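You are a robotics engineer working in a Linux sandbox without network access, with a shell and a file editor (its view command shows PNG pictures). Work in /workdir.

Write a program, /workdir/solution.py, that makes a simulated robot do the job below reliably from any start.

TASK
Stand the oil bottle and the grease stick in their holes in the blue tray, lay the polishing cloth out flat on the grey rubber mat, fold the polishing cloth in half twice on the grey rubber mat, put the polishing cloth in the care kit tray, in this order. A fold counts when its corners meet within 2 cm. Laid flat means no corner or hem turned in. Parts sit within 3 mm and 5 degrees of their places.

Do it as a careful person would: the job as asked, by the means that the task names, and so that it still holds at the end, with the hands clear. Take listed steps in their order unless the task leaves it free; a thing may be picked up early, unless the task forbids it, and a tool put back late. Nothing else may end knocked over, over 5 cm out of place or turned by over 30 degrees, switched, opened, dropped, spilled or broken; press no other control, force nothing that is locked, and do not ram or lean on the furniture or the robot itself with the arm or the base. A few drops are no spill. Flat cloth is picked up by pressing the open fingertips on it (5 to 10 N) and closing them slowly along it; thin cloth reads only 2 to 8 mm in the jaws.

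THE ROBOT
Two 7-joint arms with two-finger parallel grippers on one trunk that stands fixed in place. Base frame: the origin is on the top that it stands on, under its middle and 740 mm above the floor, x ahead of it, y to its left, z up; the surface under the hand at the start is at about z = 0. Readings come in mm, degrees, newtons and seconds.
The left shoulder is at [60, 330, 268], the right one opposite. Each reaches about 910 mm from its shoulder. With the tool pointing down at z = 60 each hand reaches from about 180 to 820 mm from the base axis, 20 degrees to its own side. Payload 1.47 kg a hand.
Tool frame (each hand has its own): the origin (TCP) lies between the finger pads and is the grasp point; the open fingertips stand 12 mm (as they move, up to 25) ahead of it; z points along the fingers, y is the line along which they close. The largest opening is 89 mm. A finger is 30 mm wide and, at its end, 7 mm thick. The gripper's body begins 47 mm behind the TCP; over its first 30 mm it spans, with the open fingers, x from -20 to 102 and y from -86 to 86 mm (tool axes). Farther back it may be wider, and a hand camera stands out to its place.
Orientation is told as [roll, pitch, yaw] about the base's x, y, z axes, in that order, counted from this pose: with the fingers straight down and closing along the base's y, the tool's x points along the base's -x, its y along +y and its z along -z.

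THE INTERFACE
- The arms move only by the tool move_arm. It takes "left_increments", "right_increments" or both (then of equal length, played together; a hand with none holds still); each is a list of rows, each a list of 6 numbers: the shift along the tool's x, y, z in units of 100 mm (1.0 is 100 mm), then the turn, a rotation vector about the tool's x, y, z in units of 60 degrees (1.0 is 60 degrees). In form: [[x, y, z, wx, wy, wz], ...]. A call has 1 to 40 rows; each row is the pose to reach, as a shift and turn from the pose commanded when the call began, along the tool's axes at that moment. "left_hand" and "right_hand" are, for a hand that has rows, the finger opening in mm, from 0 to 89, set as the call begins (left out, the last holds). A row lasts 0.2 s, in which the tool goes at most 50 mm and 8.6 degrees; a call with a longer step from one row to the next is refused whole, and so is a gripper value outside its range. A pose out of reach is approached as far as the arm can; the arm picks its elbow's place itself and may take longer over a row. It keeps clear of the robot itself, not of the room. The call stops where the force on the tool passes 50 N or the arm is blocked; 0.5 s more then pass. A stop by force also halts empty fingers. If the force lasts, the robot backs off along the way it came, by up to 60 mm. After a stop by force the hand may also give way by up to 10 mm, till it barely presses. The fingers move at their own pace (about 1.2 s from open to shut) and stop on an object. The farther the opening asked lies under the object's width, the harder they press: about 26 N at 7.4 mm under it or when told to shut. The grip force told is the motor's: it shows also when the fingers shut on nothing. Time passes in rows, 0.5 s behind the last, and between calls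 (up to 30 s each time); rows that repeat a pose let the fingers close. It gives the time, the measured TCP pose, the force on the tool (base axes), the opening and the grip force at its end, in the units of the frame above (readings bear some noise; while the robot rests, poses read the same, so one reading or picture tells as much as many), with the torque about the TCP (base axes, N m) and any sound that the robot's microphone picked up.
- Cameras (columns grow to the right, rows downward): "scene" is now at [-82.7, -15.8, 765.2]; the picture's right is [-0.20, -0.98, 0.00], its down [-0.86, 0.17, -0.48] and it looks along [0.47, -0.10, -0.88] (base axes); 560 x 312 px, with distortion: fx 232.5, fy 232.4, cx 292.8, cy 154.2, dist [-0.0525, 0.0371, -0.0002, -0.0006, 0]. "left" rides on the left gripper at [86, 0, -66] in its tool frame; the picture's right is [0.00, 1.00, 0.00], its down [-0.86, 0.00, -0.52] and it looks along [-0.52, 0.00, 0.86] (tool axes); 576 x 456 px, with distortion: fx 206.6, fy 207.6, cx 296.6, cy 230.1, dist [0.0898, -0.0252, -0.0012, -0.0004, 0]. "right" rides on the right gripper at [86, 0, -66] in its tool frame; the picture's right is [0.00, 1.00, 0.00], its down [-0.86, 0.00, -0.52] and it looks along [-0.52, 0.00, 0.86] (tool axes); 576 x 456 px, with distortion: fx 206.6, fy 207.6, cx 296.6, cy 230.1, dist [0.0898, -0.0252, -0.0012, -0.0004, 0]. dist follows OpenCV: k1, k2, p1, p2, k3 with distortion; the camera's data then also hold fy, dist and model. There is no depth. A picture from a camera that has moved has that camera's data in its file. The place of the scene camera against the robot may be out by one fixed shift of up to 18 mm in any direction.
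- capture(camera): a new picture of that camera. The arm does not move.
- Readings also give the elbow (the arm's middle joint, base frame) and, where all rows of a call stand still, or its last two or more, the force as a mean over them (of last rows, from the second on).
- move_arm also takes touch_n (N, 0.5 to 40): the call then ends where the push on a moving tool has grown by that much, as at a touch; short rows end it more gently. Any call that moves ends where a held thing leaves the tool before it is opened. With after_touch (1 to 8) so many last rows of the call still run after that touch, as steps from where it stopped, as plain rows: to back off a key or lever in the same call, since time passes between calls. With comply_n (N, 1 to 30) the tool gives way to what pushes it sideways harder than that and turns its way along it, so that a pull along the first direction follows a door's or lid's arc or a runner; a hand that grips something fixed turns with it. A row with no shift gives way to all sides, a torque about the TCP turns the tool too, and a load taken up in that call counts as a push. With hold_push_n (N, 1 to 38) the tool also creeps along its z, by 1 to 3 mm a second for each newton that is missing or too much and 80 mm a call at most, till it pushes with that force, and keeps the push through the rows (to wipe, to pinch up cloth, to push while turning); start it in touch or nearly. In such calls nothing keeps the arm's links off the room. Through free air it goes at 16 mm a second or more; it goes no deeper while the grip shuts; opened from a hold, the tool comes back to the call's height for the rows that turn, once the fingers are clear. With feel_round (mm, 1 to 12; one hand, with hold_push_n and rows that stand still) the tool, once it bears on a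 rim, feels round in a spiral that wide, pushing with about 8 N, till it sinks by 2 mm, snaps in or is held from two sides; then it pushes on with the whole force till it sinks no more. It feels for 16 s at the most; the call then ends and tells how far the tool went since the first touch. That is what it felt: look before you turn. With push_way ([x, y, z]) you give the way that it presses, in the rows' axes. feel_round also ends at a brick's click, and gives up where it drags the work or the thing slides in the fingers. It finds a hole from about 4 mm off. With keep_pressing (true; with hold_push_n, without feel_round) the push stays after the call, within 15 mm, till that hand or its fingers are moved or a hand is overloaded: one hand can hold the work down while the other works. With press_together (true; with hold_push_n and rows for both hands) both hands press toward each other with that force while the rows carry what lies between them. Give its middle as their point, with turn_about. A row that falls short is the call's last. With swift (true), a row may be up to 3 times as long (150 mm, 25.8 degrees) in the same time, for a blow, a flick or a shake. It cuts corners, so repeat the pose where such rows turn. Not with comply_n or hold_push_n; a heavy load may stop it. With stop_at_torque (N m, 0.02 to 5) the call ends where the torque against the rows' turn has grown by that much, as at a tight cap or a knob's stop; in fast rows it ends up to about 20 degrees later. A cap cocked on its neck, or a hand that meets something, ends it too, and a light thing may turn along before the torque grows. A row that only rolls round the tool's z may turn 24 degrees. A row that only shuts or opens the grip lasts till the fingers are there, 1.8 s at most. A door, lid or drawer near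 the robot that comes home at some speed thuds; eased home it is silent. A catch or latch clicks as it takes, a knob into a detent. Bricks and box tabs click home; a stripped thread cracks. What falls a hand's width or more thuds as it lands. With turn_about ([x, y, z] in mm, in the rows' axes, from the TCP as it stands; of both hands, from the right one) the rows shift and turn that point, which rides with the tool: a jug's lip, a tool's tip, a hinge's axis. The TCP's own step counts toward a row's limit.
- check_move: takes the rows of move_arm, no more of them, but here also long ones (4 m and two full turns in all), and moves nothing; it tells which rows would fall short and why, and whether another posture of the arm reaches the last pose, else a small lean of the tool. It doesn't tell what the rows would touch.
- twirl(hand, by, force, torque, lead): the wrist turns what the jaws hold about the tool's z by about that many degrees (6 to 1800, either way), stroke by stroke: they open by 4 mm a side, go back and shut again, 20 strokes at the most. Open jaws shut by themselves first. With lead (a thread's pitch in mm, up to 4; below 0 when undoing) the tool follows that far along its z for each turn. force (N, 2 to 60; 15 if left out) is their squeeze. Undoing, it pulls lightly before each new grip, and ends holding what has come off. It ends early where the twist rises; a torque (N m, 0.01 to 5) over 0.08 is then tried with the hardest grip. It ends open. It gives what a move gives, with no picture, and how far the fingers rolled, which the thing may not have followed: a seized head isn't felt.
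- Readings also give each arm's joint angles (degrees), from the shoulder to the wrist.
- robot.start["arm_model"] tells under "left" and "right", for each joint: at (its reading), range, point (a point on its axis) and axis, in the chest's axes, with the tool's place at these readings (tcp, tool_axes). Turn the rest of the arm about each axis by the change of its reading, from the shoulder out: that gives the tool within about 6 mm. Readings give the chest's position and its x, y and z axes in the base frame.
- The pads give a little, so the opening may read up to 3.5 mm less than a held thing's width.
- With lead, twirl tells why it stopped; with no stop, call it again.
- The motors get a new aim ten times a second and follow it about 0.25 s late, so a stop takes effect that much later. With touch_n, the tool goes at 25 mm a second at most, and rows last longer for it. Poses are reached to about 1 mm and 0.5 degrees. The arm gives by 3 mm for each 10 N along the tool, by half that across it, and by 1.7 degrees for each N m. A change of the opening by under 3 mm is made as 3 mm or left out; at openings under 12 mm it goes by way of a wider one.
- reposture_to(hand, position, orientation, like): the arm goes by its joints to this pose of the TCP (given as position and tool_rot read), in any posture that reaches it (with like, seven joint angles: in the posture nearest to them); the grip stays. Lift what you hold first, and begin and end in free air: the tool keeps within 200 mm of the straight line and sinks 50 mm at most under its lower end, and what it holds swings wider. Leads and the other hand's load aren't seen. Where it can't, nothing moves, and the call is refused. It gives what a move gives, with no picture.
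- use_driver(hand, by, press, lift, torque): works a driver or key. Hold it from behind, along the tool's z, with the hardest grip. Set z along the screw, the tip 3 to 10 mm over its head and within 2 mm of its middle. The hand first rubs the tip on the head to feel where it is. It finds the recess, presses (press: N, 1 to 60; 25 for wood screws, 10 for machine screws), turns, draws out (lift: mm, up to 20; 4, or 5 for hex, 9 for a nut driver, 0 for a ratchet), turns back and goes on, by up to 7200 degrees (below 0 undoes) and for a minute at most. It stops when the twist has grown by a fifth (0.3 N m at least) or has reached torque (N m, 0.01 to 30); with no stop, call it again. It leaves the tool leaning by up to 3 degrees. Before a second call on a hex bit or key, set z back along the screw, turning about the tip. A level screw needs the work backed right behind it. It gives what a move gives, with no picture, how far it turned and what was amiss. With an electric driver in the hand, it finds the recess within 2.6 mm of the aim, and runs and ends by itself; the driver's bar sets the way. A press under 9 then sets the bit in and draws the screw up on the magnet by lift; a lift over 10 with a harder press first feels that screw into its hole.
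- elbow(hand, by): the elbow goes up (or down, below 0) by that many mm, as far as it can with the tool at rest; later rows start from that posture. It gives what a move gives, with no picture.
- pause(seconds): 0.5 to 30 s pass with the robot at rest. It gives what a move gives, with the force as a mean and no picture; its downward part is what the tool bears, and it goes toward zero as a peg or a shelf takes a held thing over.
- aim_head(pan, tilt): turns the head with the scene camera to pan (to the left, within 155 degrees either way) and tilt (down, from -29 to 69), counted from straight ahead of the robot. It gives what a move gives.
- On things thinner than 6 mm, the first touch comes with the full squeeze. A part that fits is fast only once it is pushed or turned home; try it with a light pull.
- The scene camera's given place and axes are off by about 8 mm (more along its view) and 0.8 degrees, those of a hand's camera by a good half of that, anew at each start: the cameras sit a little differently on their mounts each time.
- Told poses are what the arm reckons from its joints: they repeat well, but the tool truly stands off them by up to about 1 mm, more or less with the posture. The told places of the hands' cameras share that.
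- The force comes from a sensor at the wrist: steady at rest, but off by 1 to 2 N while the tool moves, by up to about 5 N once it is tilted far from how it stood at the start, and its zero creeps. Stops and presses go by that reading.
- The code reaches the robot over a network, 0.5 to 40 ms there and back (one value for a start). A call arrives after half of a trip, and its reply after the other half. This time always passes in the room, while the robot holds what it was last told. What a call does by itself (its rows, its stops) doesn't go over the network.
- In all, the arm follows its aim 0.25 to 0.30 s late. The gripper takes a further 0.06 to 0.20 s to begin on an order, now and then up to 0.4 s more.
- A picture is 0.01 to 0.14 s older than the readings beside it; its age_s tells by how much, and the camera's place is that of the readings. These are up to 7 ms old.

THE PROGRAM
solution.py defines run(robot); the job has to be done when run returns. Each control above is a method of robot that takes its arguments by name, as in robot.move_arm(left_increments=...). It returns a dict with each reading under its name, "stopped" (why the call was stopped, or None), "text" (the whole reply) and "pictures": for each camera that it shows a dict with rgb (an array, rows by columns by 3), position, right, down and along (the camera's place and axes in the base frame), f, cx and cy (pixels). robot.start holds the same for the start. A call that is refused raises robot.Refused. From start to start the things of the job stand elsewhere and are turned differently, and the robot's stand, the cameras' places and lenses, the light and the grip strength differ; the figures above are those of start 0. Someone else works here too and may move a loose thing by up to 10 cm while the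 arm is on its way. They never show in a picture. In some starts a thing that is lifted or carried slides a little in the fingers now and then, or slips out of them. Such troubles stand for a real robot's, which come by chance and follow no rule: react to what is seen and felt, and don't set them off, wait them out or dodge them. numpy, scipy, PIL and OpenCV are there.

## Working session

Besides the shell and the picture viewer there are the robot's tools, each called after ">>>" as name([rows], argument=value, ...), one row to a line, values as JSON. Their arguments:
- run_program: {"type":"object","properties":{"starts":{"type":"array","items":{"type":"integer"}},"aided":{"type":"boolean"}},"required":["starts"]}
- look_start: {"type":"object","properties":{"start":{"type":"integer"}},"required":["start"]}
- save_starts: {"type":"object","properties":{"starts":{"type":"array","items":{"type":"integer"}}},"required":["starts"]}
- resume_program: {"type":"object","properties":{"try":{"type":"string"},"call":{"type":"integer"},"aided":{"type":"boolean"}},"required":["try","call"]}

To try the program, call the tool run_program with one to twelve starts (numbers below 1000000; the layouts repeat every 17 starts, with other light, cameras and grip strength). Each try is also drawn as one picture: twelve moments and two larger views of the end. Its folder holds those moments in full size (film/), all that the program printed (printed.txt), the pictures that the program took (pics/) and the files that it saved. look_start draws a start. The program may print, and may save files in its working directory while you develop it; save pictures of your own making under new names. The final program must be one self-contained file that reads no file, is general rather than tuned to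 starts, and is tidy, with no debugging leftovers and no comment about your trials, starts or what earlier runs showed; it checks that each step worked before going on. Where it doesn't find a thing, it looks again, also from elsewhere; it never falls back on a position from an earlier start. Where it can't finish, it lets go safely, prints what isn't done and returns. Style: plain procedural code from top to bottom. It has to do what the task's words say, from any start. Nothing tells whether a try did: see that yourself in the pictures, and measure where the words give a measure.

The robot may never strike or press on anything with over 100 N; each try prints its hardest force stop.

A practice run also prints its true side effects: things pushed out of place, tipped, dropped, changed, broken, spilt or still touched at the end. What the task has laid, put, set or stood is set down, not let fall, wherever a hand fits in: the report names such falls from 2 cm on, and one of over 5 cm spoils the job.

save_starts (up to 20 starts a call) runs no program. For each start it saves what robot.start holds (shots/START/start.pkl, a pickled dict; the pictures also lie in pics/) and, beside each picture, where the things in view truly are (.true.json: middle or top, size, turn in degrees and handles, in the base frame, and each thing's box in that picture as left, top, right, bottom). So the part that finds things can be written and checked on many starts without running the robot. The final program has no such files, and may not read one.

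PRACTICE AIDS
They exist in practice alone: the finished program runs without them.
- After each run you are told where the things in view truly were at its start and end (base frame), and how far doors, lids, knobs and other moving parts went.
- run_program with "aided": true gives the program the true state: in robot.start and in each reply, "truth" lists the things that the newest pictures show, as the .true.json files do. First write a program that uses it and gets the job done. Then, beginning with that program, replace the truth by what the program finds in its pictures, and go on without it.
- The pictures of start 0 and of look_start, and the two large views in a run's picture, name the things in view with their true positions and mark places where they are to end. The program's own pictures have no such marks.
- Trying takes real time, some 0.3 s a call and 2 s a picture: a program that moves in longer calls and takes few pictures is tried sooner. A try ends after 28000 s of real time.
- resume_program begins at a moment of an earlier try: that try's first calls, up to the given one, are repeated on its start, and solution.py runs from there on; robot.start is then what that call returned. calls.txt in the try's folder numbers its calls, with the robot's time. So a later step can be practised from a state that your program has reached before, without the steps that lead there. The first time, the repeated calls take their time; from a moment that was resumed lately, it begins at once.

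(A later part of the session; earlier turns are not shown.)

```bash
cd /workdir; d=runs/088_start122; wc $d/printed.txt $d/log.txt; cut -c1-250 $d/log.txt | grep -v "STOP" | head -150
```

```text
     1     19    119 runs/088_start122/printed.txt
   860  19263 116014 runs/088_start122/log.txt
   861  19282 116133 total
  0.8 move_arm<untwist | l [489.5 344.9 248. ] [0 0 0] F[0 0 0] g88.8/0  
  7.0 move_arm<travel | r [ 404.6 -491.1  300.5] [  0   0 -85] F[0 0 0] g88.8/0  
  PIC v001_s_survey-find_mat-worked
  13.4 move_arm<travel | r [291.7 234.5 332.6] [  0   0 -66] F[0 0 0] g88.8/0  
  PIC v002_r_find_mat-worked
  16.9 move_arm<travel | r [407.   48.3 235.7] [0 0 7] F[0 0 0] g88.8/0  
  PIC v003_r_find_mat-worked
  21.5 move_arm<travel | r [145.2  39.8 155. ] [   0    0 -145] F[0 0 0] g88.8/0  
  PIC v004_r_find_mat-worked
  25.7 move_arm<travel | r [ 405.  -490.5  300.1] [  0   0 123] F[0 0 0] g88.8/0  
  32.3 move_arm<travel | l [300.  146.8 333.8] [  0   0 101] F[0 0 0] g88.8/0  
  PIC v005_l_find_mat-worked
  36.3 move_arm<travel | l [410.3  49.  235. ] [0 0 3] F[0 0 0] g88.8/0  
  PIC v006_l_find_mat-worked
  42.7 move_arm<travel | l [412.8 337.7 155. ] [   0    0 -137] F[0 0 0] g88.8/0  
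  PIC v007_l_find_mat-worked
>> find_mat () -> None (cpu 3.1, real 55)
  45.4 move_arm<travel | l [403.7 490.5 300.6] [   0    0 -107] F[0 0 0] g88.8/0  r [ 364 -288   47] t0 g [ 426 -323   32] t0
  PIC v008_s_survey-find_part-stow_part
>> find_part (oil bottle) -> ([ 366.3 -289.4    0. ], [0. 0. 1.]) (cpu 0.1, real 59)
  48.4 move_arm<travel | r [ 366.1 -289.1  137.3] [   0    0 -172] F[0 0 0] g56.0/0  r [ 364 -288   47] t0 g [ 426 -323   32] t0
  PIC v009_r_take_part-relay_part-stow_part
  49.3 move_arm<take_part | r [ 364.1 -289.6  137.2] [   0    0 -172] F[0 0 0] g56.0/0  r [ 364 -288   47] t0 g [ 426 -323   32] t0
  53.3 move_arm<take_part | r [ 363.8 -289.5   54.6] [   0    0 -172] F[0 0 0] g56.0/0  r [ 364 -288   47] t0 g [ 426 -323   32] t0
  55.4 move_arm<take_part | r [ 363.8 -289.5   54.6] [   0    0 -172] F[0 0 0] g31.7/27  r [ 364 -289   47] t0 g [ 426 -323   32] t0
  60.7 move_arm<carry | r [376.1  81.3  72.1] [   0    0 -128] F[0 0 0] g31.7/28  r [376  82  64] t0 g [ 426 -323   32] t0
  62.4 move_arm<set_down | r [374.9  80.9  58. ] [   0    0 -128] F[0 0 1] g31.7/28 stopped in row 6 (right hand): the force on the tool changed by as much as was asked; the  r [375  81  50] t0 g [ 426 -323   32] t0
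  64.0 move_arm<release | r [375.   80.9  58. ] [   0    0 -128] F[0 0 0] g51.5/0  r [375  81  50] t0 g [ 426 -323   32] t0
  65.2 move_arm<open_and_rise | r [374.7  80.4 140.6] [   0    0 -128] F[0 0 0] g51.5/0  r [375  81  50] t0 g [ 426 -323   32] t0
>> relay_part (oil bottle, [ 366.3 -289.4    0. ], [0. 0. 1.], <(54, 4)>) -> [374.7  80.6   3. ] (cpu 0.3, real 91)
  69.4 move_arm<travel | r [ 403.8 -491.1  300.5] [  0   0 150] F[0 0 0] g88.3/0  r [375  81  50] t0 g [ 426 -323   32] t0
  PIC v010_s_survey-find_tray-stow_part
  71.2 move_arm<travel | l [355.7 614.8 304.8] [   0    0 -107] F[0 0 0] g88.8/0  r [375  81  50] t0 g [ 426 -323   32] t0
  PIC v011_l_find_tray-stow_part-worked
>> find_tray () -> None (cpu 0.5, real 102)
  76.2 move_arm<travel | l [374.7  76.4 141.9] [  0 -16 111] F[0 0 0] g56.0/0  r [375  81  50] t0 g [ 426 -323   32] t0
  PIC v012_l_take_part-insert_part-stow_par
  77.1 move_arm<take_part | l [377.9  80.2 143.2] [  0 -16 112] F[0 0 0] g56.0/0  r [375  81  50] t0 g [ 426 -323   32] t0
  81.1 move_arm<take_part | l [376.9  79.6  61.7] [  0 -16 112] F[0 0 0] g56.0/0  r [375  81  50] t0 g [ 426 -323   32] t0
  83.0 move_arm<take_part | l [377.   79.6  61.8] [  0 -16 112] F[0 0 0] g31.7/27  r [376  82  50] t0 g [ 426 -323   32] t0
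  90.5 move_arm<carry | l [190.5 387.9  73.3] [  0 -16 174] F[ 0  0 -1] g31.7/27  r [188 388  62] t1 g [ 426 -323   32] t0
  91.5 move_arm<carry | l [191.7 388.2 104.7] [  0 -16 174] F[ 0  0 -1] g31.7/27  r [190 388  93] t0 g [ 426 -323   32] t0
  PIC v013_l_insert_part-stow_part-worked
>> held_offset (oil bottle, {pitch: -16, turned: 150, depth: 12, height: 46.63}, <>) -> [1.7 1.2] (cpu 0.1, real 139)
  93.6 move_arm<carry | l [143.5 468.6 105.2] [   0  -16 -150] F[0 0 0] g31.7/27  r [141 467  93] t1 g [ 426 -323   32] t0
  PIC v014_l_seat_part-insert_part-stow_par
>> held_offset (oil bottle, {pitch: -16, turned: 150, depth: 12, height: 46.63}, <>) -> [0.6 0.9] (cpu 0.0, real 145)
  95.1 move_arm<seat_part | l [193.2 483.2 103.7] [   0  -16 -160] F[ 0  0 -1] g31.7/27  r [191 482  92] t0 g [ 426 -323   32] t0
  98.7 move_arm<seat_part | l [192.2 483.   64.5] [   0  -16 -160] F[0 0 1] g31.7/27 stopped in row 15 (left hand): the force on the tool changed by as much as was asked; the  r [190 482  53] t0 g [ 426 -323   32] t0
  100.2 move_arm<release | l [192.2 483.   64.4] [   0  -16 -160] F[0 0 0] g51.5/0  r [190 483  53] t0 g [ 426 -323   32] t0
  101.4 move_arm<open_and_rise | l [192.3 483.7 146.3] [   0  -16 -160] F[0 0 0] g51.5/0  r [190 483  53] t0 g [ 426 -323   32] t0
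>> insert_part (oil bottle, [374.7  80.6   3. ], <(54, 4)>) -> None (cpu 0.4, real 160)
  PIC v015_l_stow_part-worked
>> stow_part (oil bottle) -> None (cpu 1.5, real 162)
  103.5 move_arm<travel | l [341.6 568.3 304.7] [   0    0 -160] F[0 0 0] g88.3/0  r [190 483  53] t0 g [ 426 -323   32] t0
  PIC v016_l_find_tray-stow_part
>> find_tray () -> None (cpu 0.5, real 167)
  105.5 move_arm<travel | l [404.3 490.2 300.4] [   0    0 -164] F[0 0 0] g88.3/0  r [190 483  53] t0 g [ 426 -323   32] t0
  PIC v017_s_survey-find_part-stow_part
>> find_part (grease stick) -> ([ 427.8 -324.4    0. ], [0. 0. 1.]) (cpu 0.1, real 171)
  108.2 move_arm<travel | r [ 427.8 -323.4  137.1] [   0    0 -149] F[0 0 0] g46.7/0  r [190 483  53] t0 g [ 426 -323   32] t0
  PIC v018_r_take_part-relay_part-stow_part
  109.1 move_arm<take_part | r [ 425.3 -324.3  136.9] [   0    0 -149] F[0 0 0] g46.7/0  r [190 483  53] t0 g [ 426 -323   32] t0
  113.1 move_arm<take_part | r [ 425.9 -322.7   55.2] [   0    0 -149] F[0 0 0] g46.7/0  r [190 483  53] t0 g [ 426 -323   32] t0
  114.4 move_arm<take_part | r [ 425.8 -322.7   55.1] [   0    0 -149] F[0 0 0] g22.1/23  r [190 483  53] t0 g [ 425 -323   32] t0
  120.1 move_arm<carry | r [414.4  80.5  73. ] [   0    0 -101] F[0 0 0] g22.1/22  r [190 483  53] t0 g [414  81  50] t1
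  121.8 move_arm<set_down | r [414.8  80.3  58.4] [   0    0 -101] F[0 0 1] g22.1/22 stopped in row 6 (right hand): the force on the tool changed by as much as was asked; the  r [190 483  53] t0 g [414  80  35] t0
  123.4 move_arm<release | r [414.7  80.3  58.3] [   0    0 -101] F[0 0 0] g41.6/0  r [190 483  53] t0 g [415  81  35] t0
  124.6 move_arm<open_and_rise | r [414.3  80.1 140.6] [   0    0 -101] F[0 0 0] g41.6/0  r [190 483  53] t0 g [415  81  35] t0
>> relay_part (grease stick, [ 427.8 -324.4    0. ], [0. 0. 1.], <(54, 4)>) -> [414.7  80.6   3. ] (cpu 0.2, real 205)
  128.9 move_arm<travel | r [ 404.6 -489.8  302. ] [   0    0 -179] F[0 0 0] g88.8/0  r [190 483  53] t0 g [415  81  35] t0
  130.3 move_arm<travel | l [344.2 564.3 305. ] [   0    0 -164] F[0 0 0] g88.3/0  r [190 483  53] t0 g [415  81  35] t0
  PIC v019_l_find_tray-stow_part
>> find_tray () -> None (cpu 0.5, real 215)
  134.6 move_arm<travel | l [414.1  80.7 139. ] [  0   0 115] F[0 0 0] g46.4/0  r [190 483  53] t0 g [415  81  35] t0
  PIC v020_l_take_part-insert_part-stow_par
  135.6 move_arm<take_part | l [416.7  81.6 140.2] [  0   0 115] F[0 0 0] g46.4/0  r [190 483  53] t0 g [415  81  35] t0
  139.5 move_arm<take_part | l [415.   81.4  57.4] [  0   0 115] F[0 0 0] g46.4/0  r [190 483  53] t0 g [415  81  35] t0
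  141.7 move_arm<take_part | l [415.   81.4  57.5] [  0   0 115] F[0 0 0] g21.6/27  r [190 483  53] t0 g [415  81  35] t1
  146.5 move_arm<carry | l [326.7 371.1  71.9] [  0   0 159] F[0 0 0] g21.6/28  r [190 483  53] t0 g [327 371  49] t1
  147.5 move_arm<carry | l [327.4 370.9 101. ] [  0   0 159] F[ 0  0 -1] g21.6/27  r [190 483  53] t0 g [328 371  79] t1
  PIC v021_l_insert_part-stow_part-worked
>> held_offset (grease stick, {pitch: 0, turned: 150, depth: 12, height: 43.00}, <>) -> [1.8 0.5] (cpu 0.0, real 247)
  153.4 move_arm<carry | l [149.  591.1 102.2] [   0    0 -139] F[0 0 0] g21.6/27  r [190 483  53] t0 g [149 591  80] t0
  PIC v022_l_seat_part-insert_part-stow_par
>> held_offset (grease stick, {pitch: 0, turned: 150, depth: 12, height: 43.00}, <>) -> [0.3 1.3] (cpu 0.0, real 261)
  154.8 move_arm<seat_part | l [189.2 617.2 100.4] [   0    0 -144] F[ 0  0 -1] g21.6/28  r [190 483  53] t0 g [190 617  78] t1
  158.5 move_arm<seat_part | l [189.3 617.2  60.3] [   0    0 -144] F[0 0 0] g21.6/27 stopped in row 15 (left hand): the force on the tool changed by as much as was asked; the  r [190 483  53] t0 g [190 618  38] t0
  160.1 move_arm<release | l [189.3 617.2  60.2] [   0    0 -144] F[0 0 0] g41.6/0  r [190 483  53] t0 g [190 617  38] t0
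  161.3 move_arm<open_and_rise | l [189.8 616.8 142.6] [   0    0 -144] F[0 0 0] g41.6/0  r [190 483  53] t0 g [190 617  38] t0
>> insert_part (grease stick, [414.7  80.6   3. ], <(54, 4)>) -> None (cpu 0.3, real 276)
  PIC v023_l_stow_part-worked
>> stow_part (grease stick) -> None (cpu 1.8, real 277)
  163.8 move_arm<travel | l [404.9 490.  299.6] [   0    0 -169] F[0 0 0] g88.8/0  
  PIC v024_s_survey-find_cloth-pull_out
  166.8 move_arm<travel | r [ 274.  -136.2  344.8] [   0    0 -179] F[0 0 0] g88.8/0  
  PIC v025_r_look_at_cloth-find_cloth-pull_
#c <>
# FLAT? none t167 C [[175,-255,1],[129,-136,1],[291,-80,1],[338,-200,1]] top 63 open 0.34
  170.2 move_arm<travel | r [ 404.1 -490.7  299.6] [  0   0 128] F[0 0 0] g88.8/0  
  174.8 move_arm<travel | l [ 324.5 -123.5  113.4] [  0   0 134] F[0 0 0] g53.6/0  
  PIC v026_l_pinch_edge-shake_out-flatten-s
>> on_one_level (<>, ([ 335.4 -112.2], [-0.7 -0.7], 133.47), 42, 54) -> ([ 335.4 -112.2], [-0.7 -0.7], 133.47) (cpu 0.0, real 298)
  176.8 move_arm<close_on | l [ 326.  -121.6   42.2] [  1   0 134] F[0 0 0] g54.1/0  C [[175,-255,1],[129,-136,1],[291,-80,1],[338,-200,1]] top 63 open 0.34
  178.6 move_arm<press_on | l [ 323.7 -123.8   23.4] [  1   0 133] F[-3  2  7] g54.7/2  C [[175,-255,1],[129,-136,1],[292,-80,1],[339,-199,1]] top 63 open 0.34
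  179.6 move_arm<press_on | l [ 324.1 -123.4   23. ] [  2   0 133] F[-3  2 10] g55.2/3  C [[175,-255,1],[129,-136,1],[292,-80,1],[339,-199,1]] top 63 open 0.34
  180.6 move_arm<press_on | l [ 324.2 -123.3   23.2] [  2   0 133] F[-3  2  9] g54.7/2  C [[175,-255,1],[129,-136,1],[292,-80,1],[339,-199,1]] top 63 open 0.34
  181.6 move_arm<close_on | l [ 319.8 -128.1   25.3] [  3   0 133] F[-2  3 10] g38.4/2  C [[175,-255,1],[129,-136,1],[292,-80,1],[339,-199,1]] top 63 open 0.34
  182.6 move_arm<close_on | l [ 316.8 -131.8   26.4] [  4   0 134] F[ 0  4 10] g25.6/2  C [[175,-255,1],[129,-136,1],[291,-80,1],[339,-199,1]] top 63 open 0.33
  183.6 move_arm<close_on | l [ 314.  -135.9   27.2] [  5   0 133] F[2 2 8] g14.1/6  C [[175,-255,1],[129,-136,1],[292,-81,1],[338,-201,3]] top 64 open 0.33
  185.1 move_arm<close_on | l [ 310.1 -142.1   27.6] [  6   1 133] F[ 2 -2  8] g5.1/19  C [[175,-255,1],[129,-136,1],[293,-82,1],[339,-201,1]] top 63 open 0.32
  186.7 move_arm<take_up | l [ 307.8 -138.6   35.8] [  6   0 133] F[0 0 1] g3.2/28  C [[175,-255,1],[129,-136,1],[293,-83,1],[346,-184,2]] top 63 open 0.32
>> close_on ({left: ([ 335.4 -112.2], [-0.7 -0.7], 133.47)}, {left: <>}, 20) -> None (cpu 0.1, real 348)
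>> pinch_edge (<>, <(849, 2)>) -> None (cpu 0.2, real 348)
  194.3 move_arm<drag_out | l [372.5 361.   56.2] [  0   0 156] F[ 0 -1  0] g3.2/27  C [[439,77,4],[385,89,4],[410,342,4],[388,305,26]] top 57 open 0.29
>> drag_out (left) -> [374.7  60.6] (cpu 0.5, real 393)
  198.1 move_arm<travel | r [392.8  40.4 263.5] [  0   0 128] F[0 0 0] g88.8/0  
  PIC v027_r_look_at_cloth-pinch_tip-shake_
  202.0 move_arm<travel | r [446.1  91.9 111.4] [   0    0 -127] F[0 0 0] g54.1/0  
  PIC v028_r_pinch_corners-pinch_tip-shake_
>> tip_near (<>, [457.  84.], [-0.8  0.6], 25) -> [454.   76.2] (cpu 0.0, real 436)
>> on_one_level (<>, ([454.   76.2], [-0.8  0.6], 233.35), 42, 54) -> ([454.   76.2], [-0.8  0.6], 233.35) (cpu 0.0, real 436)
  204.1 move_arm<close_on | r [441.3  85.6  33.5] [  -1    0 -127] F[0 0 0] g54.1/0  C [[439,77,4],[385,89,4],[410,342,4],[388,305,26]] top 58 open 0.29
  205.9 move_arm<press_on | r [441.4  86.2  26.8] [  -1    0 -127] F[-2 -2  8] g54.4/2  C [[439,77,4],[385,89,4],[410,342,4],[388,305,26]] top 58 open 0.29
  207.1 move_arm<close_on | r [435.   91.5  29.2] [  -2    0 -126] F[-3 -3 10] g36.8/2  C [[438,78,4],[385,89,4],[410,342,4],[388,305,26]] top 58 open 0.29
  208.1 move_arm<close_on | r [431.6  94.4  30. ] [  -3    0 -127] F[-2 -3 10] g24.8/2  C [[433,82,4],[385,89,4],[410,342,4],[388,305,26]] top 58 open 0.29
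  209.1 move_arm<close_on | r [427.5  97.8  30.1] [  -4    0 -127] F[-2 -4 10] g13.1/2  C [[424,87,4],[385,89,4],[410,342,4],[388,305,26]] top 58 open 0.28
  210.1 move_arm<close_on | r [424.2 101.   29.8] [  -5    0 -127] F[ 1 -2  7] g4.0/6  C [[416,92,4],[385,89,4],[410,342,4],[390,304,24]] top 58 open 0.28
  211.1 move_arm<take_up | r [422.1  99.6  39.3] [  -5    0 -127] F[0 0 0] g3.2/5  C [[413,91,14],[385,89,4],[410,342,4],[389,305,25]] top 58 open 0.28
>> close_on ({right: ([454.   76.2], [-0.8  0.6], 233.35)}, {right: <>}, 8) -> None (cpu 0.1, real 481)
>> pinch_corners ({right: ([454.   76.2], [-0.8  0.6], 233.35)}) -> None (cpu 0.1, real 481)
  213.5 move_arm<carry_hem | l [374.2 347.3 348.6] [  0   0 156] F[0 0 0] g3.2/28 | r [417.6 114.2 347.5] [   0    0 -127] F[0 0 0] g3.2/5  C [[411,104,322],[381,176,74],[391,418,262],[388,298,281]] top 349 open 0.20
  216.1 move_arm<carry_hem | l [402.  118.1 364. ] [  0   0 145] F[0 0 0] g3.2/28 | r [ 400.4 -117.9  366. ] [   0    0 -137] F[0 0 0] g3.2/4  C [[392,-126,341],[380,-54,91],[427,198,283],[407,68,297]] top 365 open 0.20
  218.1 move_arm<carry_hem | l [402.2 145.1 363.9] [  0   0 145] F[ 0 -1  0] g3.2/28 | r [ 400.  -143.9  365.7] [   0    0 -137] F[0 1 0] g3.2/4 stopped in row 8 (left hand): the force on the tool changed by as much as was asked; the c C [[392,-152,3
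>> stretch () -> 281.09 (cpu 0.0, real 516)
  224.2 move_arm<carry_hem | l [345.1 306.7  54.3] [  0   0 106] F[-1 -1  0] g3.2/28 | r [163.3  93.3  54.4] [   0    0 -177] F[0 0 0] g3.2/4  C [[153,92,29],[422,42,4],[452,344,31],[324,256,30]] top 55 open 0.51
>> trail_out (281.09) -> ([254.7 200.6], [ 0.8 -0.6]) (cpu 0.6, real 545)
  226.1 move_arm<release | l [345.3 306.7  54.2] [  0   0 106] F[0 0 0] g49.6/0  C [[153,91,29],[422,42,4],[446,379,4],[310,258,30]] top 50 open 0.56
  227.3 move_arm<travel | l [345.2 307.2 149.7] [  0   0 106] F[0 0 0] g49.6/0  
  229.5 move_arm<travel | l [403.4  72.4 264.8] [  0   0 136] F[0 0 0] g88.8/0  
  PIC v029_l_look_at_cloth-pinch_tip-shake_
  232.8 move_arm<travel | l [412.7  55.1 111.8] [   0    0 -142] F[0 0 0] g53.6/0  
  PIC v030_l_pinch_corners-pinch_tip-shake_
>> tip_near (<>, [422.   43.4], [-0.6  0.8], 25) -> [421.3  42.5] (cpu 0.0, real 574)
>> on_one_level (<>, ([421.3  42.5], [-0.6  0.8], 218.49), 42, 54) -> ([421.3  42.5], [-0.6  0.8], 218.49) (cpu 0.0, real 574)
  234.9 move_arm<close_on | l [411.7  54.5  34. ] [  -1    0 -142] F[0 0 0] g53.6/0  C [[153,91,29],[422,42,4],[446,379,4],[309,258,30]] top 50 open 0.57
  236.7 move_arm<press_on | l [412.3  54.   25.8] [  -1    0 -142] F[-3  1  9] g54.4/2  C [[153,91,29],[422,42,4],[446,379,4],[309,258,30]] top 50 open 0.57
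  237.7 move_arm<close_on | l [408.7  58.8  27.9] [  -2    0 -142] F[ 1 -2  5] g38.1/1  C [[153,91,29],[420,45,4],[446,379,4],[309,258,30]] top 50 open 0.56
  239.7 move_arm<close_on | l [405.2  64.   28.6] [  -2    0 -142] F[0 0 8] g22.4/0  C [[153,91,29],[410,58,4],[447,377,4],[309,257,29]] top 50 open 0.56
  240.7 move_arm<close_on | l [402.7  66.9  28.7] [  -3    0 -142] F[ 0 -1 10] g12.8/0  C [[153,91,29],[405,64,4],[447,377,4],[309,257,29]] top 50 open 0.55
```

View /workdir/runs/088_start122/film.png

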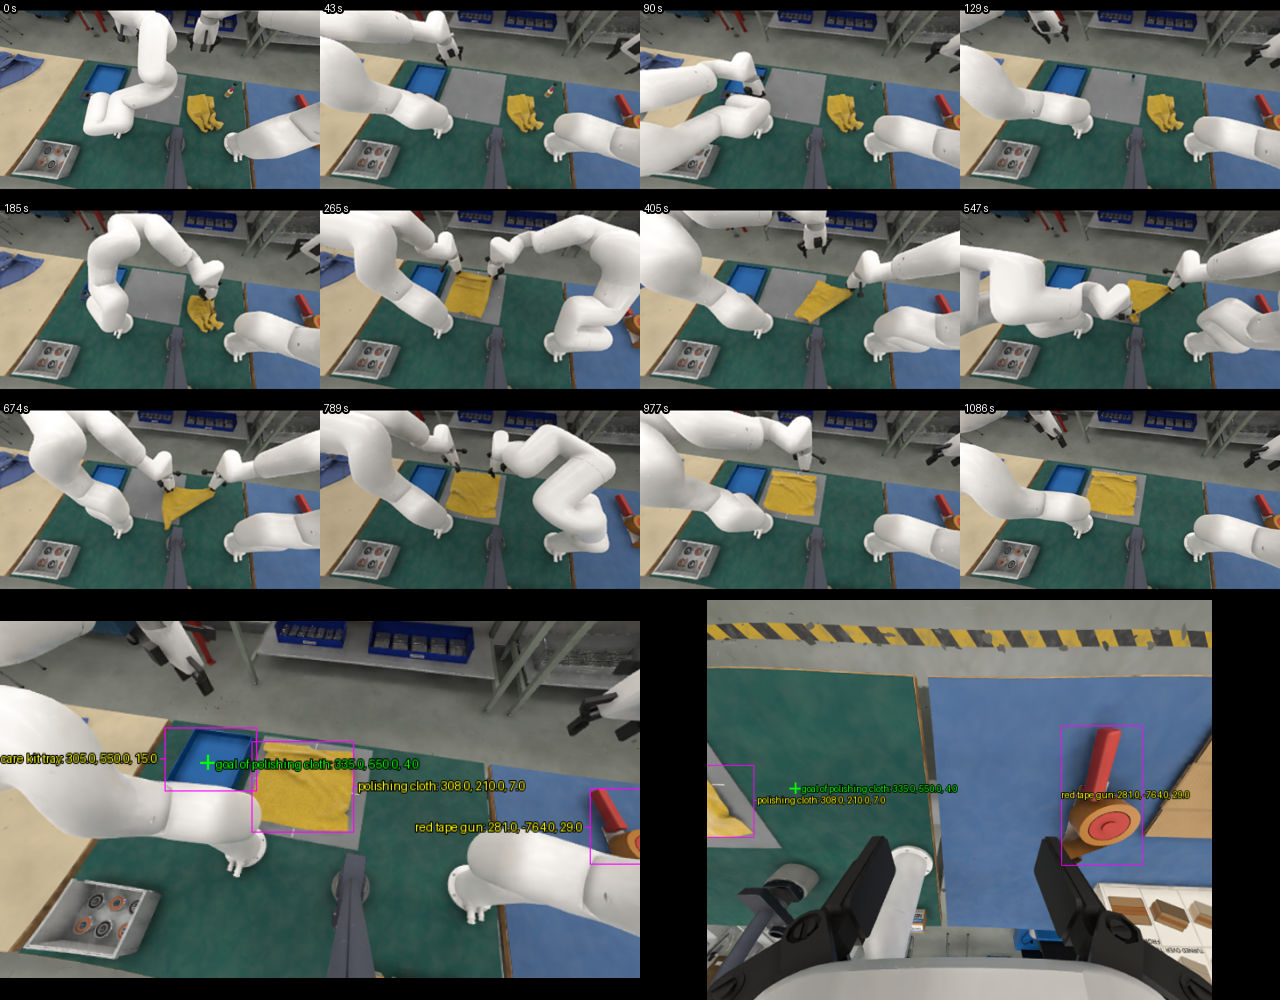

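```bash
cd /workdir; d=runs/088_start122; grep -n "^#\|Trouble\|passed its" $d/log.txt | grep -v "# STOP" | cut -c1-210 | head -90
```

```text
98:#c <>
99:# FLAT? none t167 C [[175,-255,1],[129,-136,1],[291,-80,1],[338,-200,1]] top 63 open 0.34
179:# shaken t280 C [[460,92,7],[461,351,4],[141,361,4],[146,170,8]] top 26 open 0.76
186:#c <>
187:# FLAT? [303. 284. 322. 262.] mat -14 t289 C [[460,92,7],[461,351,4],[141,361,4],[146,170,8]] top 26 open 0.76
221:Trouble: the right hand lost its hold
230:#c <>
231:# FLAT? none t341 C [[439,238,4],[334,352,4],[406,101,4],[328,11,15]] top 41 open 0.43
324:Trouble: the right hand lost its hold
356:#c <>
357:# FLAT? none t495 C [[309,219,4],[123,322,4],[141,335,53],[162,339,4]] top 67 open 0.18
436:# shaken t598 C [[156,363,5],[466,390,10],[425,66,9],[253,86,4]] top 41 open 0.74
442:#c <>
443:# FLAT? none t606 C [[156,363,5],[466,390,10],[425,66,9],[253,86,4]] top 41 open 0.74
523:# shaken t711 C [[143,79,4],[164,401,4],[443,391,11],[455,76,4]] top 24 open 0.92
532:#c <25,21,19,15,6>
539:#c P8/14=0.93
545:#c <25,21,16>
546:# FLAT? [342. 340. 295. 327.] mat 8 t741 C [[140,78,4],[164,401,4],[443,391,11],[456,77,4]] top 24 open 0.93
586:# relaid t789 C [[154,22,4],[153,346,10],[455,374,4],[468,38,4]] top 26 open 0.93
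591:#c <19,14,13,11,8,8,5>
598:#c P15/10=0.93
604:#c <17,15,14,13,9,8,7>
605:# FLAT? none t816 C [[151,20,4],[153,352,9],[455,374,4],[467,38,4]] top 27 open 0.93
644:# relaid t862 C [[122,68,4],[152,395,9],[455,398,4],[458,66,4]] top 23 open 0.95
650:#c <16,14,10>
651:# FLAT? none t870 C [[122,68,4],[152,395,9],[455,398,4],[458,66,4]] top 23 open 0.95
691:# relaid t918 C [[163,35,4],[152,355,4],[449,390,4],[455,65,4]] top 31 open 0.87
696:#c <31,27,24,22,17,10,8,7>
698:  929.5 move_arm<travel | l [380.2 127.  192.3] [ -1   5 103] F[0 0 0] g0.0/0 | r [369.7 -46.4 180.4] [  -6    1 -120] F[0 0 0] g0.0/20 stopped in row 15 (left hand): the force on the tool passed its limit 
700:!! flatten raised the arm was stopped: stopped in row 15 (left hand): the force on the tool passed its limit at 60 N (the readings are from after the stop) (hand on the other arm); the commanded pose is now
701:Trouble: the arm was stopped: stopped in row 15 (left hand): the force on the tool passed its limit at 60 N (the readings are from after the stop) (hand on the other arm); the commanded pose is now the meas
705:#c <31,28,25,21,18,9,9,9,6>
707:  938.1 move_arm<travel | l [368.6 122.1 178.9] [-3  2 93] F[ 1  0 -1] g0.0/0 | r [346.1 -11.3 179.2] [  -5    2 -112] F[ 0 -1  1] g0.0/21 stopped in row 15 (left hand): the force on the tool passed its lim
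709:!! flatten raised the arm was stopped: stopped in row 15 (left hand): the force on the tool passed its limit at 52 N (the readings are from after the stop) (hand on the other arm); the commanded pose is now
710:Trouble: the arm was stopped: stopped in row 15 (left hand): the force on the tool passed its limit at 52 N (the readings are from after the stop) (hand on the other arm); the commanded pose is now the meas
714:#c <31,27,24,21,18,9,9,8,6>
716:  947.1 move_arm<travel | l [371.7 118.4 178.7] [-4  4 88] F[ 0 -1  1] g0.0/19 | r [351.3 -12.4 182.4] [  -6    4 -112] F[ 3 -3  3] g0.8/1 stopped in row 15 (right hand): the force on the tool passed its li
718:!! flatten raised the arm was stopped: stopped in row 15 (right hand): the force on the tool passed its limit at 68 N (the readings are from after the stop) (hand on the other arm); the commanded pose is no
719:Trouble: the arm was stopped: stopped in row 15 (right hand): the force on the tool passed its limit at 68 N (the readings are from after the stop) (hand on the other arm); the commanded pose is now the mea
723:#c <30,28,25,21,18,10,9,8,7>
725:  956.0 move_arm<travel | l [368.5 118.3 181.2] [-4  4 86] F[-2  1 -1] g0.0/0 | r [350.2 -16.9 176.8] [  -8    2 -112] F[-1  0 -2] g0.0/22 stopped in row 15 (left hand): the force on the tool passed its lim
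727:!! flatten raised the arm was stopped: stopped in row 15 (left hand): the force on the tool passed its limit at 68 N (the readings are from after the stop) (hand on the other arm); the commanded pose is now
728:Trouble: the arm was stopped: stopped in row 15 (left hand): the force on the tool passed its limit at 68 N (the readings are from after the stop) (hand on the other arm); the commanded pose is now the meas
732:#c <30,28,25,21,18,9,9,8,7>
734:  965.1 move_arm<travel | l [368.7 121.1 174.7] [-3  3 88] F[-5  3 -1] g0.0/21 | r [344.4 -13.7 177.4] [  -6    2 -111] F[ 4 -2 -3] g7.7/2 stopped in row 16 (right hand): the force on the tool passed its li
736:!! flatten raised the arm was stopped: stopped in row 16 (right hand): the force on the tool passed its limit at 67 N (the readings are from after the stop) (hand on the other arm); the commanded pose is no
737:Trouble: the arm was stopped: stopped in row 16 (right hand): the force on the tool passed its limit at 67 N (the readings are from after the stop) (hand on the other arm); the commanded pose is now the mea
741:#c <30,28,25,21,18,10,8,8,7>
743:  974.1 move_arm<travel | l [370.  119.7 176.7] [-3  2 89] F[ 0  1 -1] g0.0/23 | r [345.2 -14.5 178.1] [  -5    2 -111] F[0 0 1] g0.0/0 stopped in row 16 (right hand): the force on the tool passed its limit
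745:!! flatten raised the arm was stopped: stopped in row 16 (right hand): the force on the tool passed its limit at 66 N (the readings are from after the stop) (hand on the other arm); the commanded pose is no
746:Trouble: the arm was stopped: stopped in row 16 (right hand): the force on the tool passed its limit at 66 N (the readings are from after the stop) (hand on the other arm); the commanded pose is now the mea
750:#c <30,28,25,21,19,10,9,9,7>
752:  983.0 move_arm<travel | l [369.  118.4 178.4] [-3  3 87] F[0 1 0] g5.1/1 | r [348.3 -17.3 175.2] [  -6    2 -111] F[0 0 0] g0.0/20 stopped in row 15 (left hand): the force on the tool passed its limit at 
754:!! flatten raised the arm was stopped: stopped in row 15 (left hand): the force on the tool passed its limit at 68 N (the readings are from after the stop) (hand on the other arm); the commanded pose is now
755:Trouble: the arm was stopped: stopped in row 15 (left hand): the force on the tool passed its limit at 68 N (the readings are from after the stop) (hand on the other arm); the commanded pose is now the meas
759:#c <30,28,25,21,18,10,9,8,6>
761:  991.9 move_arm<travel | l [368.8 117.2 180.8] [-4  3 87] F[0 1 0] g0.0/0 | r [350.2 -17.7 177.2] [  -6    2 -110] F[0 0 0] g0.0/22 stopped in row 15 (left hand): the force on the tool passed its limit at 
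763:!! flatten raised the arm was stopped: stopped in row 15 (left hand): the force on the tool passed its limit at 67 N (the readings are from after the stop) (hand on the other arm); the commanded pose is now
764:Trouble: the arm was stopped: stopped in row 15 (left hand): the force on the tool passed its limit at 67 N (the readings are from after the stop) (hand on the other arm); the commanded pose is now the meas
768:#c <31,28,26,21,19,10,9,8,7>
770:  1000.8 move_arm<travel | l [364.9 121.8 179.2] [-3  2 89] F[0 2 0] g4.8/1 | r [341.1 -11.2 179.7] [  -5    2 -110] F[ 0 -3  2] g0.0/23 stopped in row 15 (left hand): the force on the tool passed its limit
772:!! flatten raised the arm was stopped: stopped in row 15 (left hand): the force on the tool passed its limit at 56 N (the readings are from after the stop) (hand on the other arm); the commanded pose is now
773:Trouble: the arm was stopped: stopped in row 15 (left hand): the force on the tool passed its limit at 56 N (the readings are from after the stop) (hand on the other arm); the commanded pose is now the meas
777:#c <30,28,25,21,18,9,9,9,7>
779:  1009.9 move_arm<travel | l [368.8 119.4 178.2] [-3  3 87] F[0 1 0] g0.0/22 | r [347.8 -14.6 173.8] [  -7    2 -111] F[-1  1 -1] g0.0/0 stopped in row 15 (right hand): the force on the tool passed its limi
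781:!! flatten raised the arm was stopped: stopped in row 15 (right hand): the force on the tool passed its limit at 66 N (the readings are from after the stop) (hand on the other arm); the commanded pose is no
782:Trouble: the arm was stopped: stopped in row 15 (right hand): the force on the tool passed its limit at 66 N (the readings are from after the stop) (hand on the other arm); the commanded pose is now the mea
786:#c <30,27,25,21,18,9,9,8,6>
788:  1018.8 move_arm<travel | l [371.4 117.8 181.2] [-2  2 88] F[-2  1  1] g0.0/21 | r [347.2 -15.  180.8] [  -4    2 -109] F[ 1 -1  0] g0.0/0 stopped in row 16 (right hand): the force on the tool passed its l
790:!! flatten raised the arm was stopped: stopped in row 16 (right hand): the force on the tool passed its limit at 51 N (the readings are from after the stop) (hand on the other arm); the commanded pose is no
791:Trouble: the arm was stopped: stopped in row 16 (right hand): the force on the tool passed its limit at 51 N (the readings are from after the stop) (hand on the other arm); the commanded pose is now the mea
795:#c <30,27,25,21,18,10,9,8,7>
797:  1027.9 move_arm<travel | l [370.5 116.9 182.8] [-2  2 88] F[0 0 0] g0.0/20 | r [346.3 -16.5 181.8] [  -4    2 -109] F[0 0 1] g0.0/0 stopped in row 15 (right hand): the force on the tool passed its limit a
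799:!! flatten raised the arm was stopped: stopped in row 15 (right hand): the force on the tool passed its limit at 50 N (the readings are from after the stop) (hand on the other arm); the commanded pose is no
800:Trouble: the arm was stopped: stopped in row 15 (right hand): the force on the tool passed its limit at 50 N (the readings are from after the stop) (hand on the other arm); the commanded pose is now the mea
804:#c <30,28,26,21,18,10,9,8,6>
806:  1037.0 move_arm<travel | l [368.5 118.8 179.3] [-3  3 87] F[0 1 0] g0.0/0 | r [349.1 -16.1 174.9] [  -6    2 -111] F[-1  1  0] g0.0/22 stopped in row 15 (left hand): the force on the tool passed its limit
808:!! flatten raised the arm was stopped: stopped in row 15 (left hand): the force on the tool passed its limit at 68 N (the readings are from after the stop) (hand on the other arm); the commanded pose is now
809:Trouble: the arm was stopped: stopped in row 15 (left hand): the force on the tool passed its limit at 68 N (the readings are from after the stop) (hand on the other arm); the commanded pose is now the meas
813:#c <30,28,25,22,18,10,9,8,7>
815:  1045.9 move_arm<travel | l [369.4 118.8 178.2] [-3  3 87] F[0 1 0] g0.0/22 | r [348.8 -15.7 177.7] [  -5    2 -109] F[ 1 -1  0] g0.0/0 stopped in row 15 (right hand): the force on the tool passed its limi
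817:!! flatten raised the arm was stopped: stopped in row 15 (right hand): the force on the tool passed its limit at 58 N (the readings are from after the stop) (hand on the other arm); the commanded pose is no
818:Trouble: the arm was stopped: stopped in row 15 (right hand): the force on the tool passed its limit at 58 N (the readings are from after the stop) (hand on the other arm); the commanded pose is now the mea
822:#c <30,29,25,22,18,10,9,8,7>
824:  1054.9 move_arm<travel | l [366.5 121.9 178.4] [-3  2 88] F[ 0  0 -2] g6.7/0 | r [339.   -8.8 178.7] [  -5    3 -110] F[ 0 -1  0] g0.0/22 stopped in row 15 (left hand): the force on the tool passed its li
826:!! flatten raised the arm was stopped: stopped in row 15 (left hand): the force on the tool passed its limit at 60 N (the readings are from after the stop) (hand on the other arm); the commanded pose is now
827:Trouble: the arm was stopped: stopped in row 15 (left hand): the force on the tool passed its limit at 60 N (the readings are from after the stop) (hand on the other arm); the commanded pose is now the meas
831:#c <30,28,26,21,19,10,9,9,7>
833:  1063.8 move_arm<travel | l [369.4 118.7 180.5] [-4  3 87] F[1 2 0] g0.0/22 | r [350.9 -15.8 176.4] [  -6    2 -111] F[ 0 -3  2] g0.0/0 stopped in row 15 (right hand): the force on the tool passed its limi
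```

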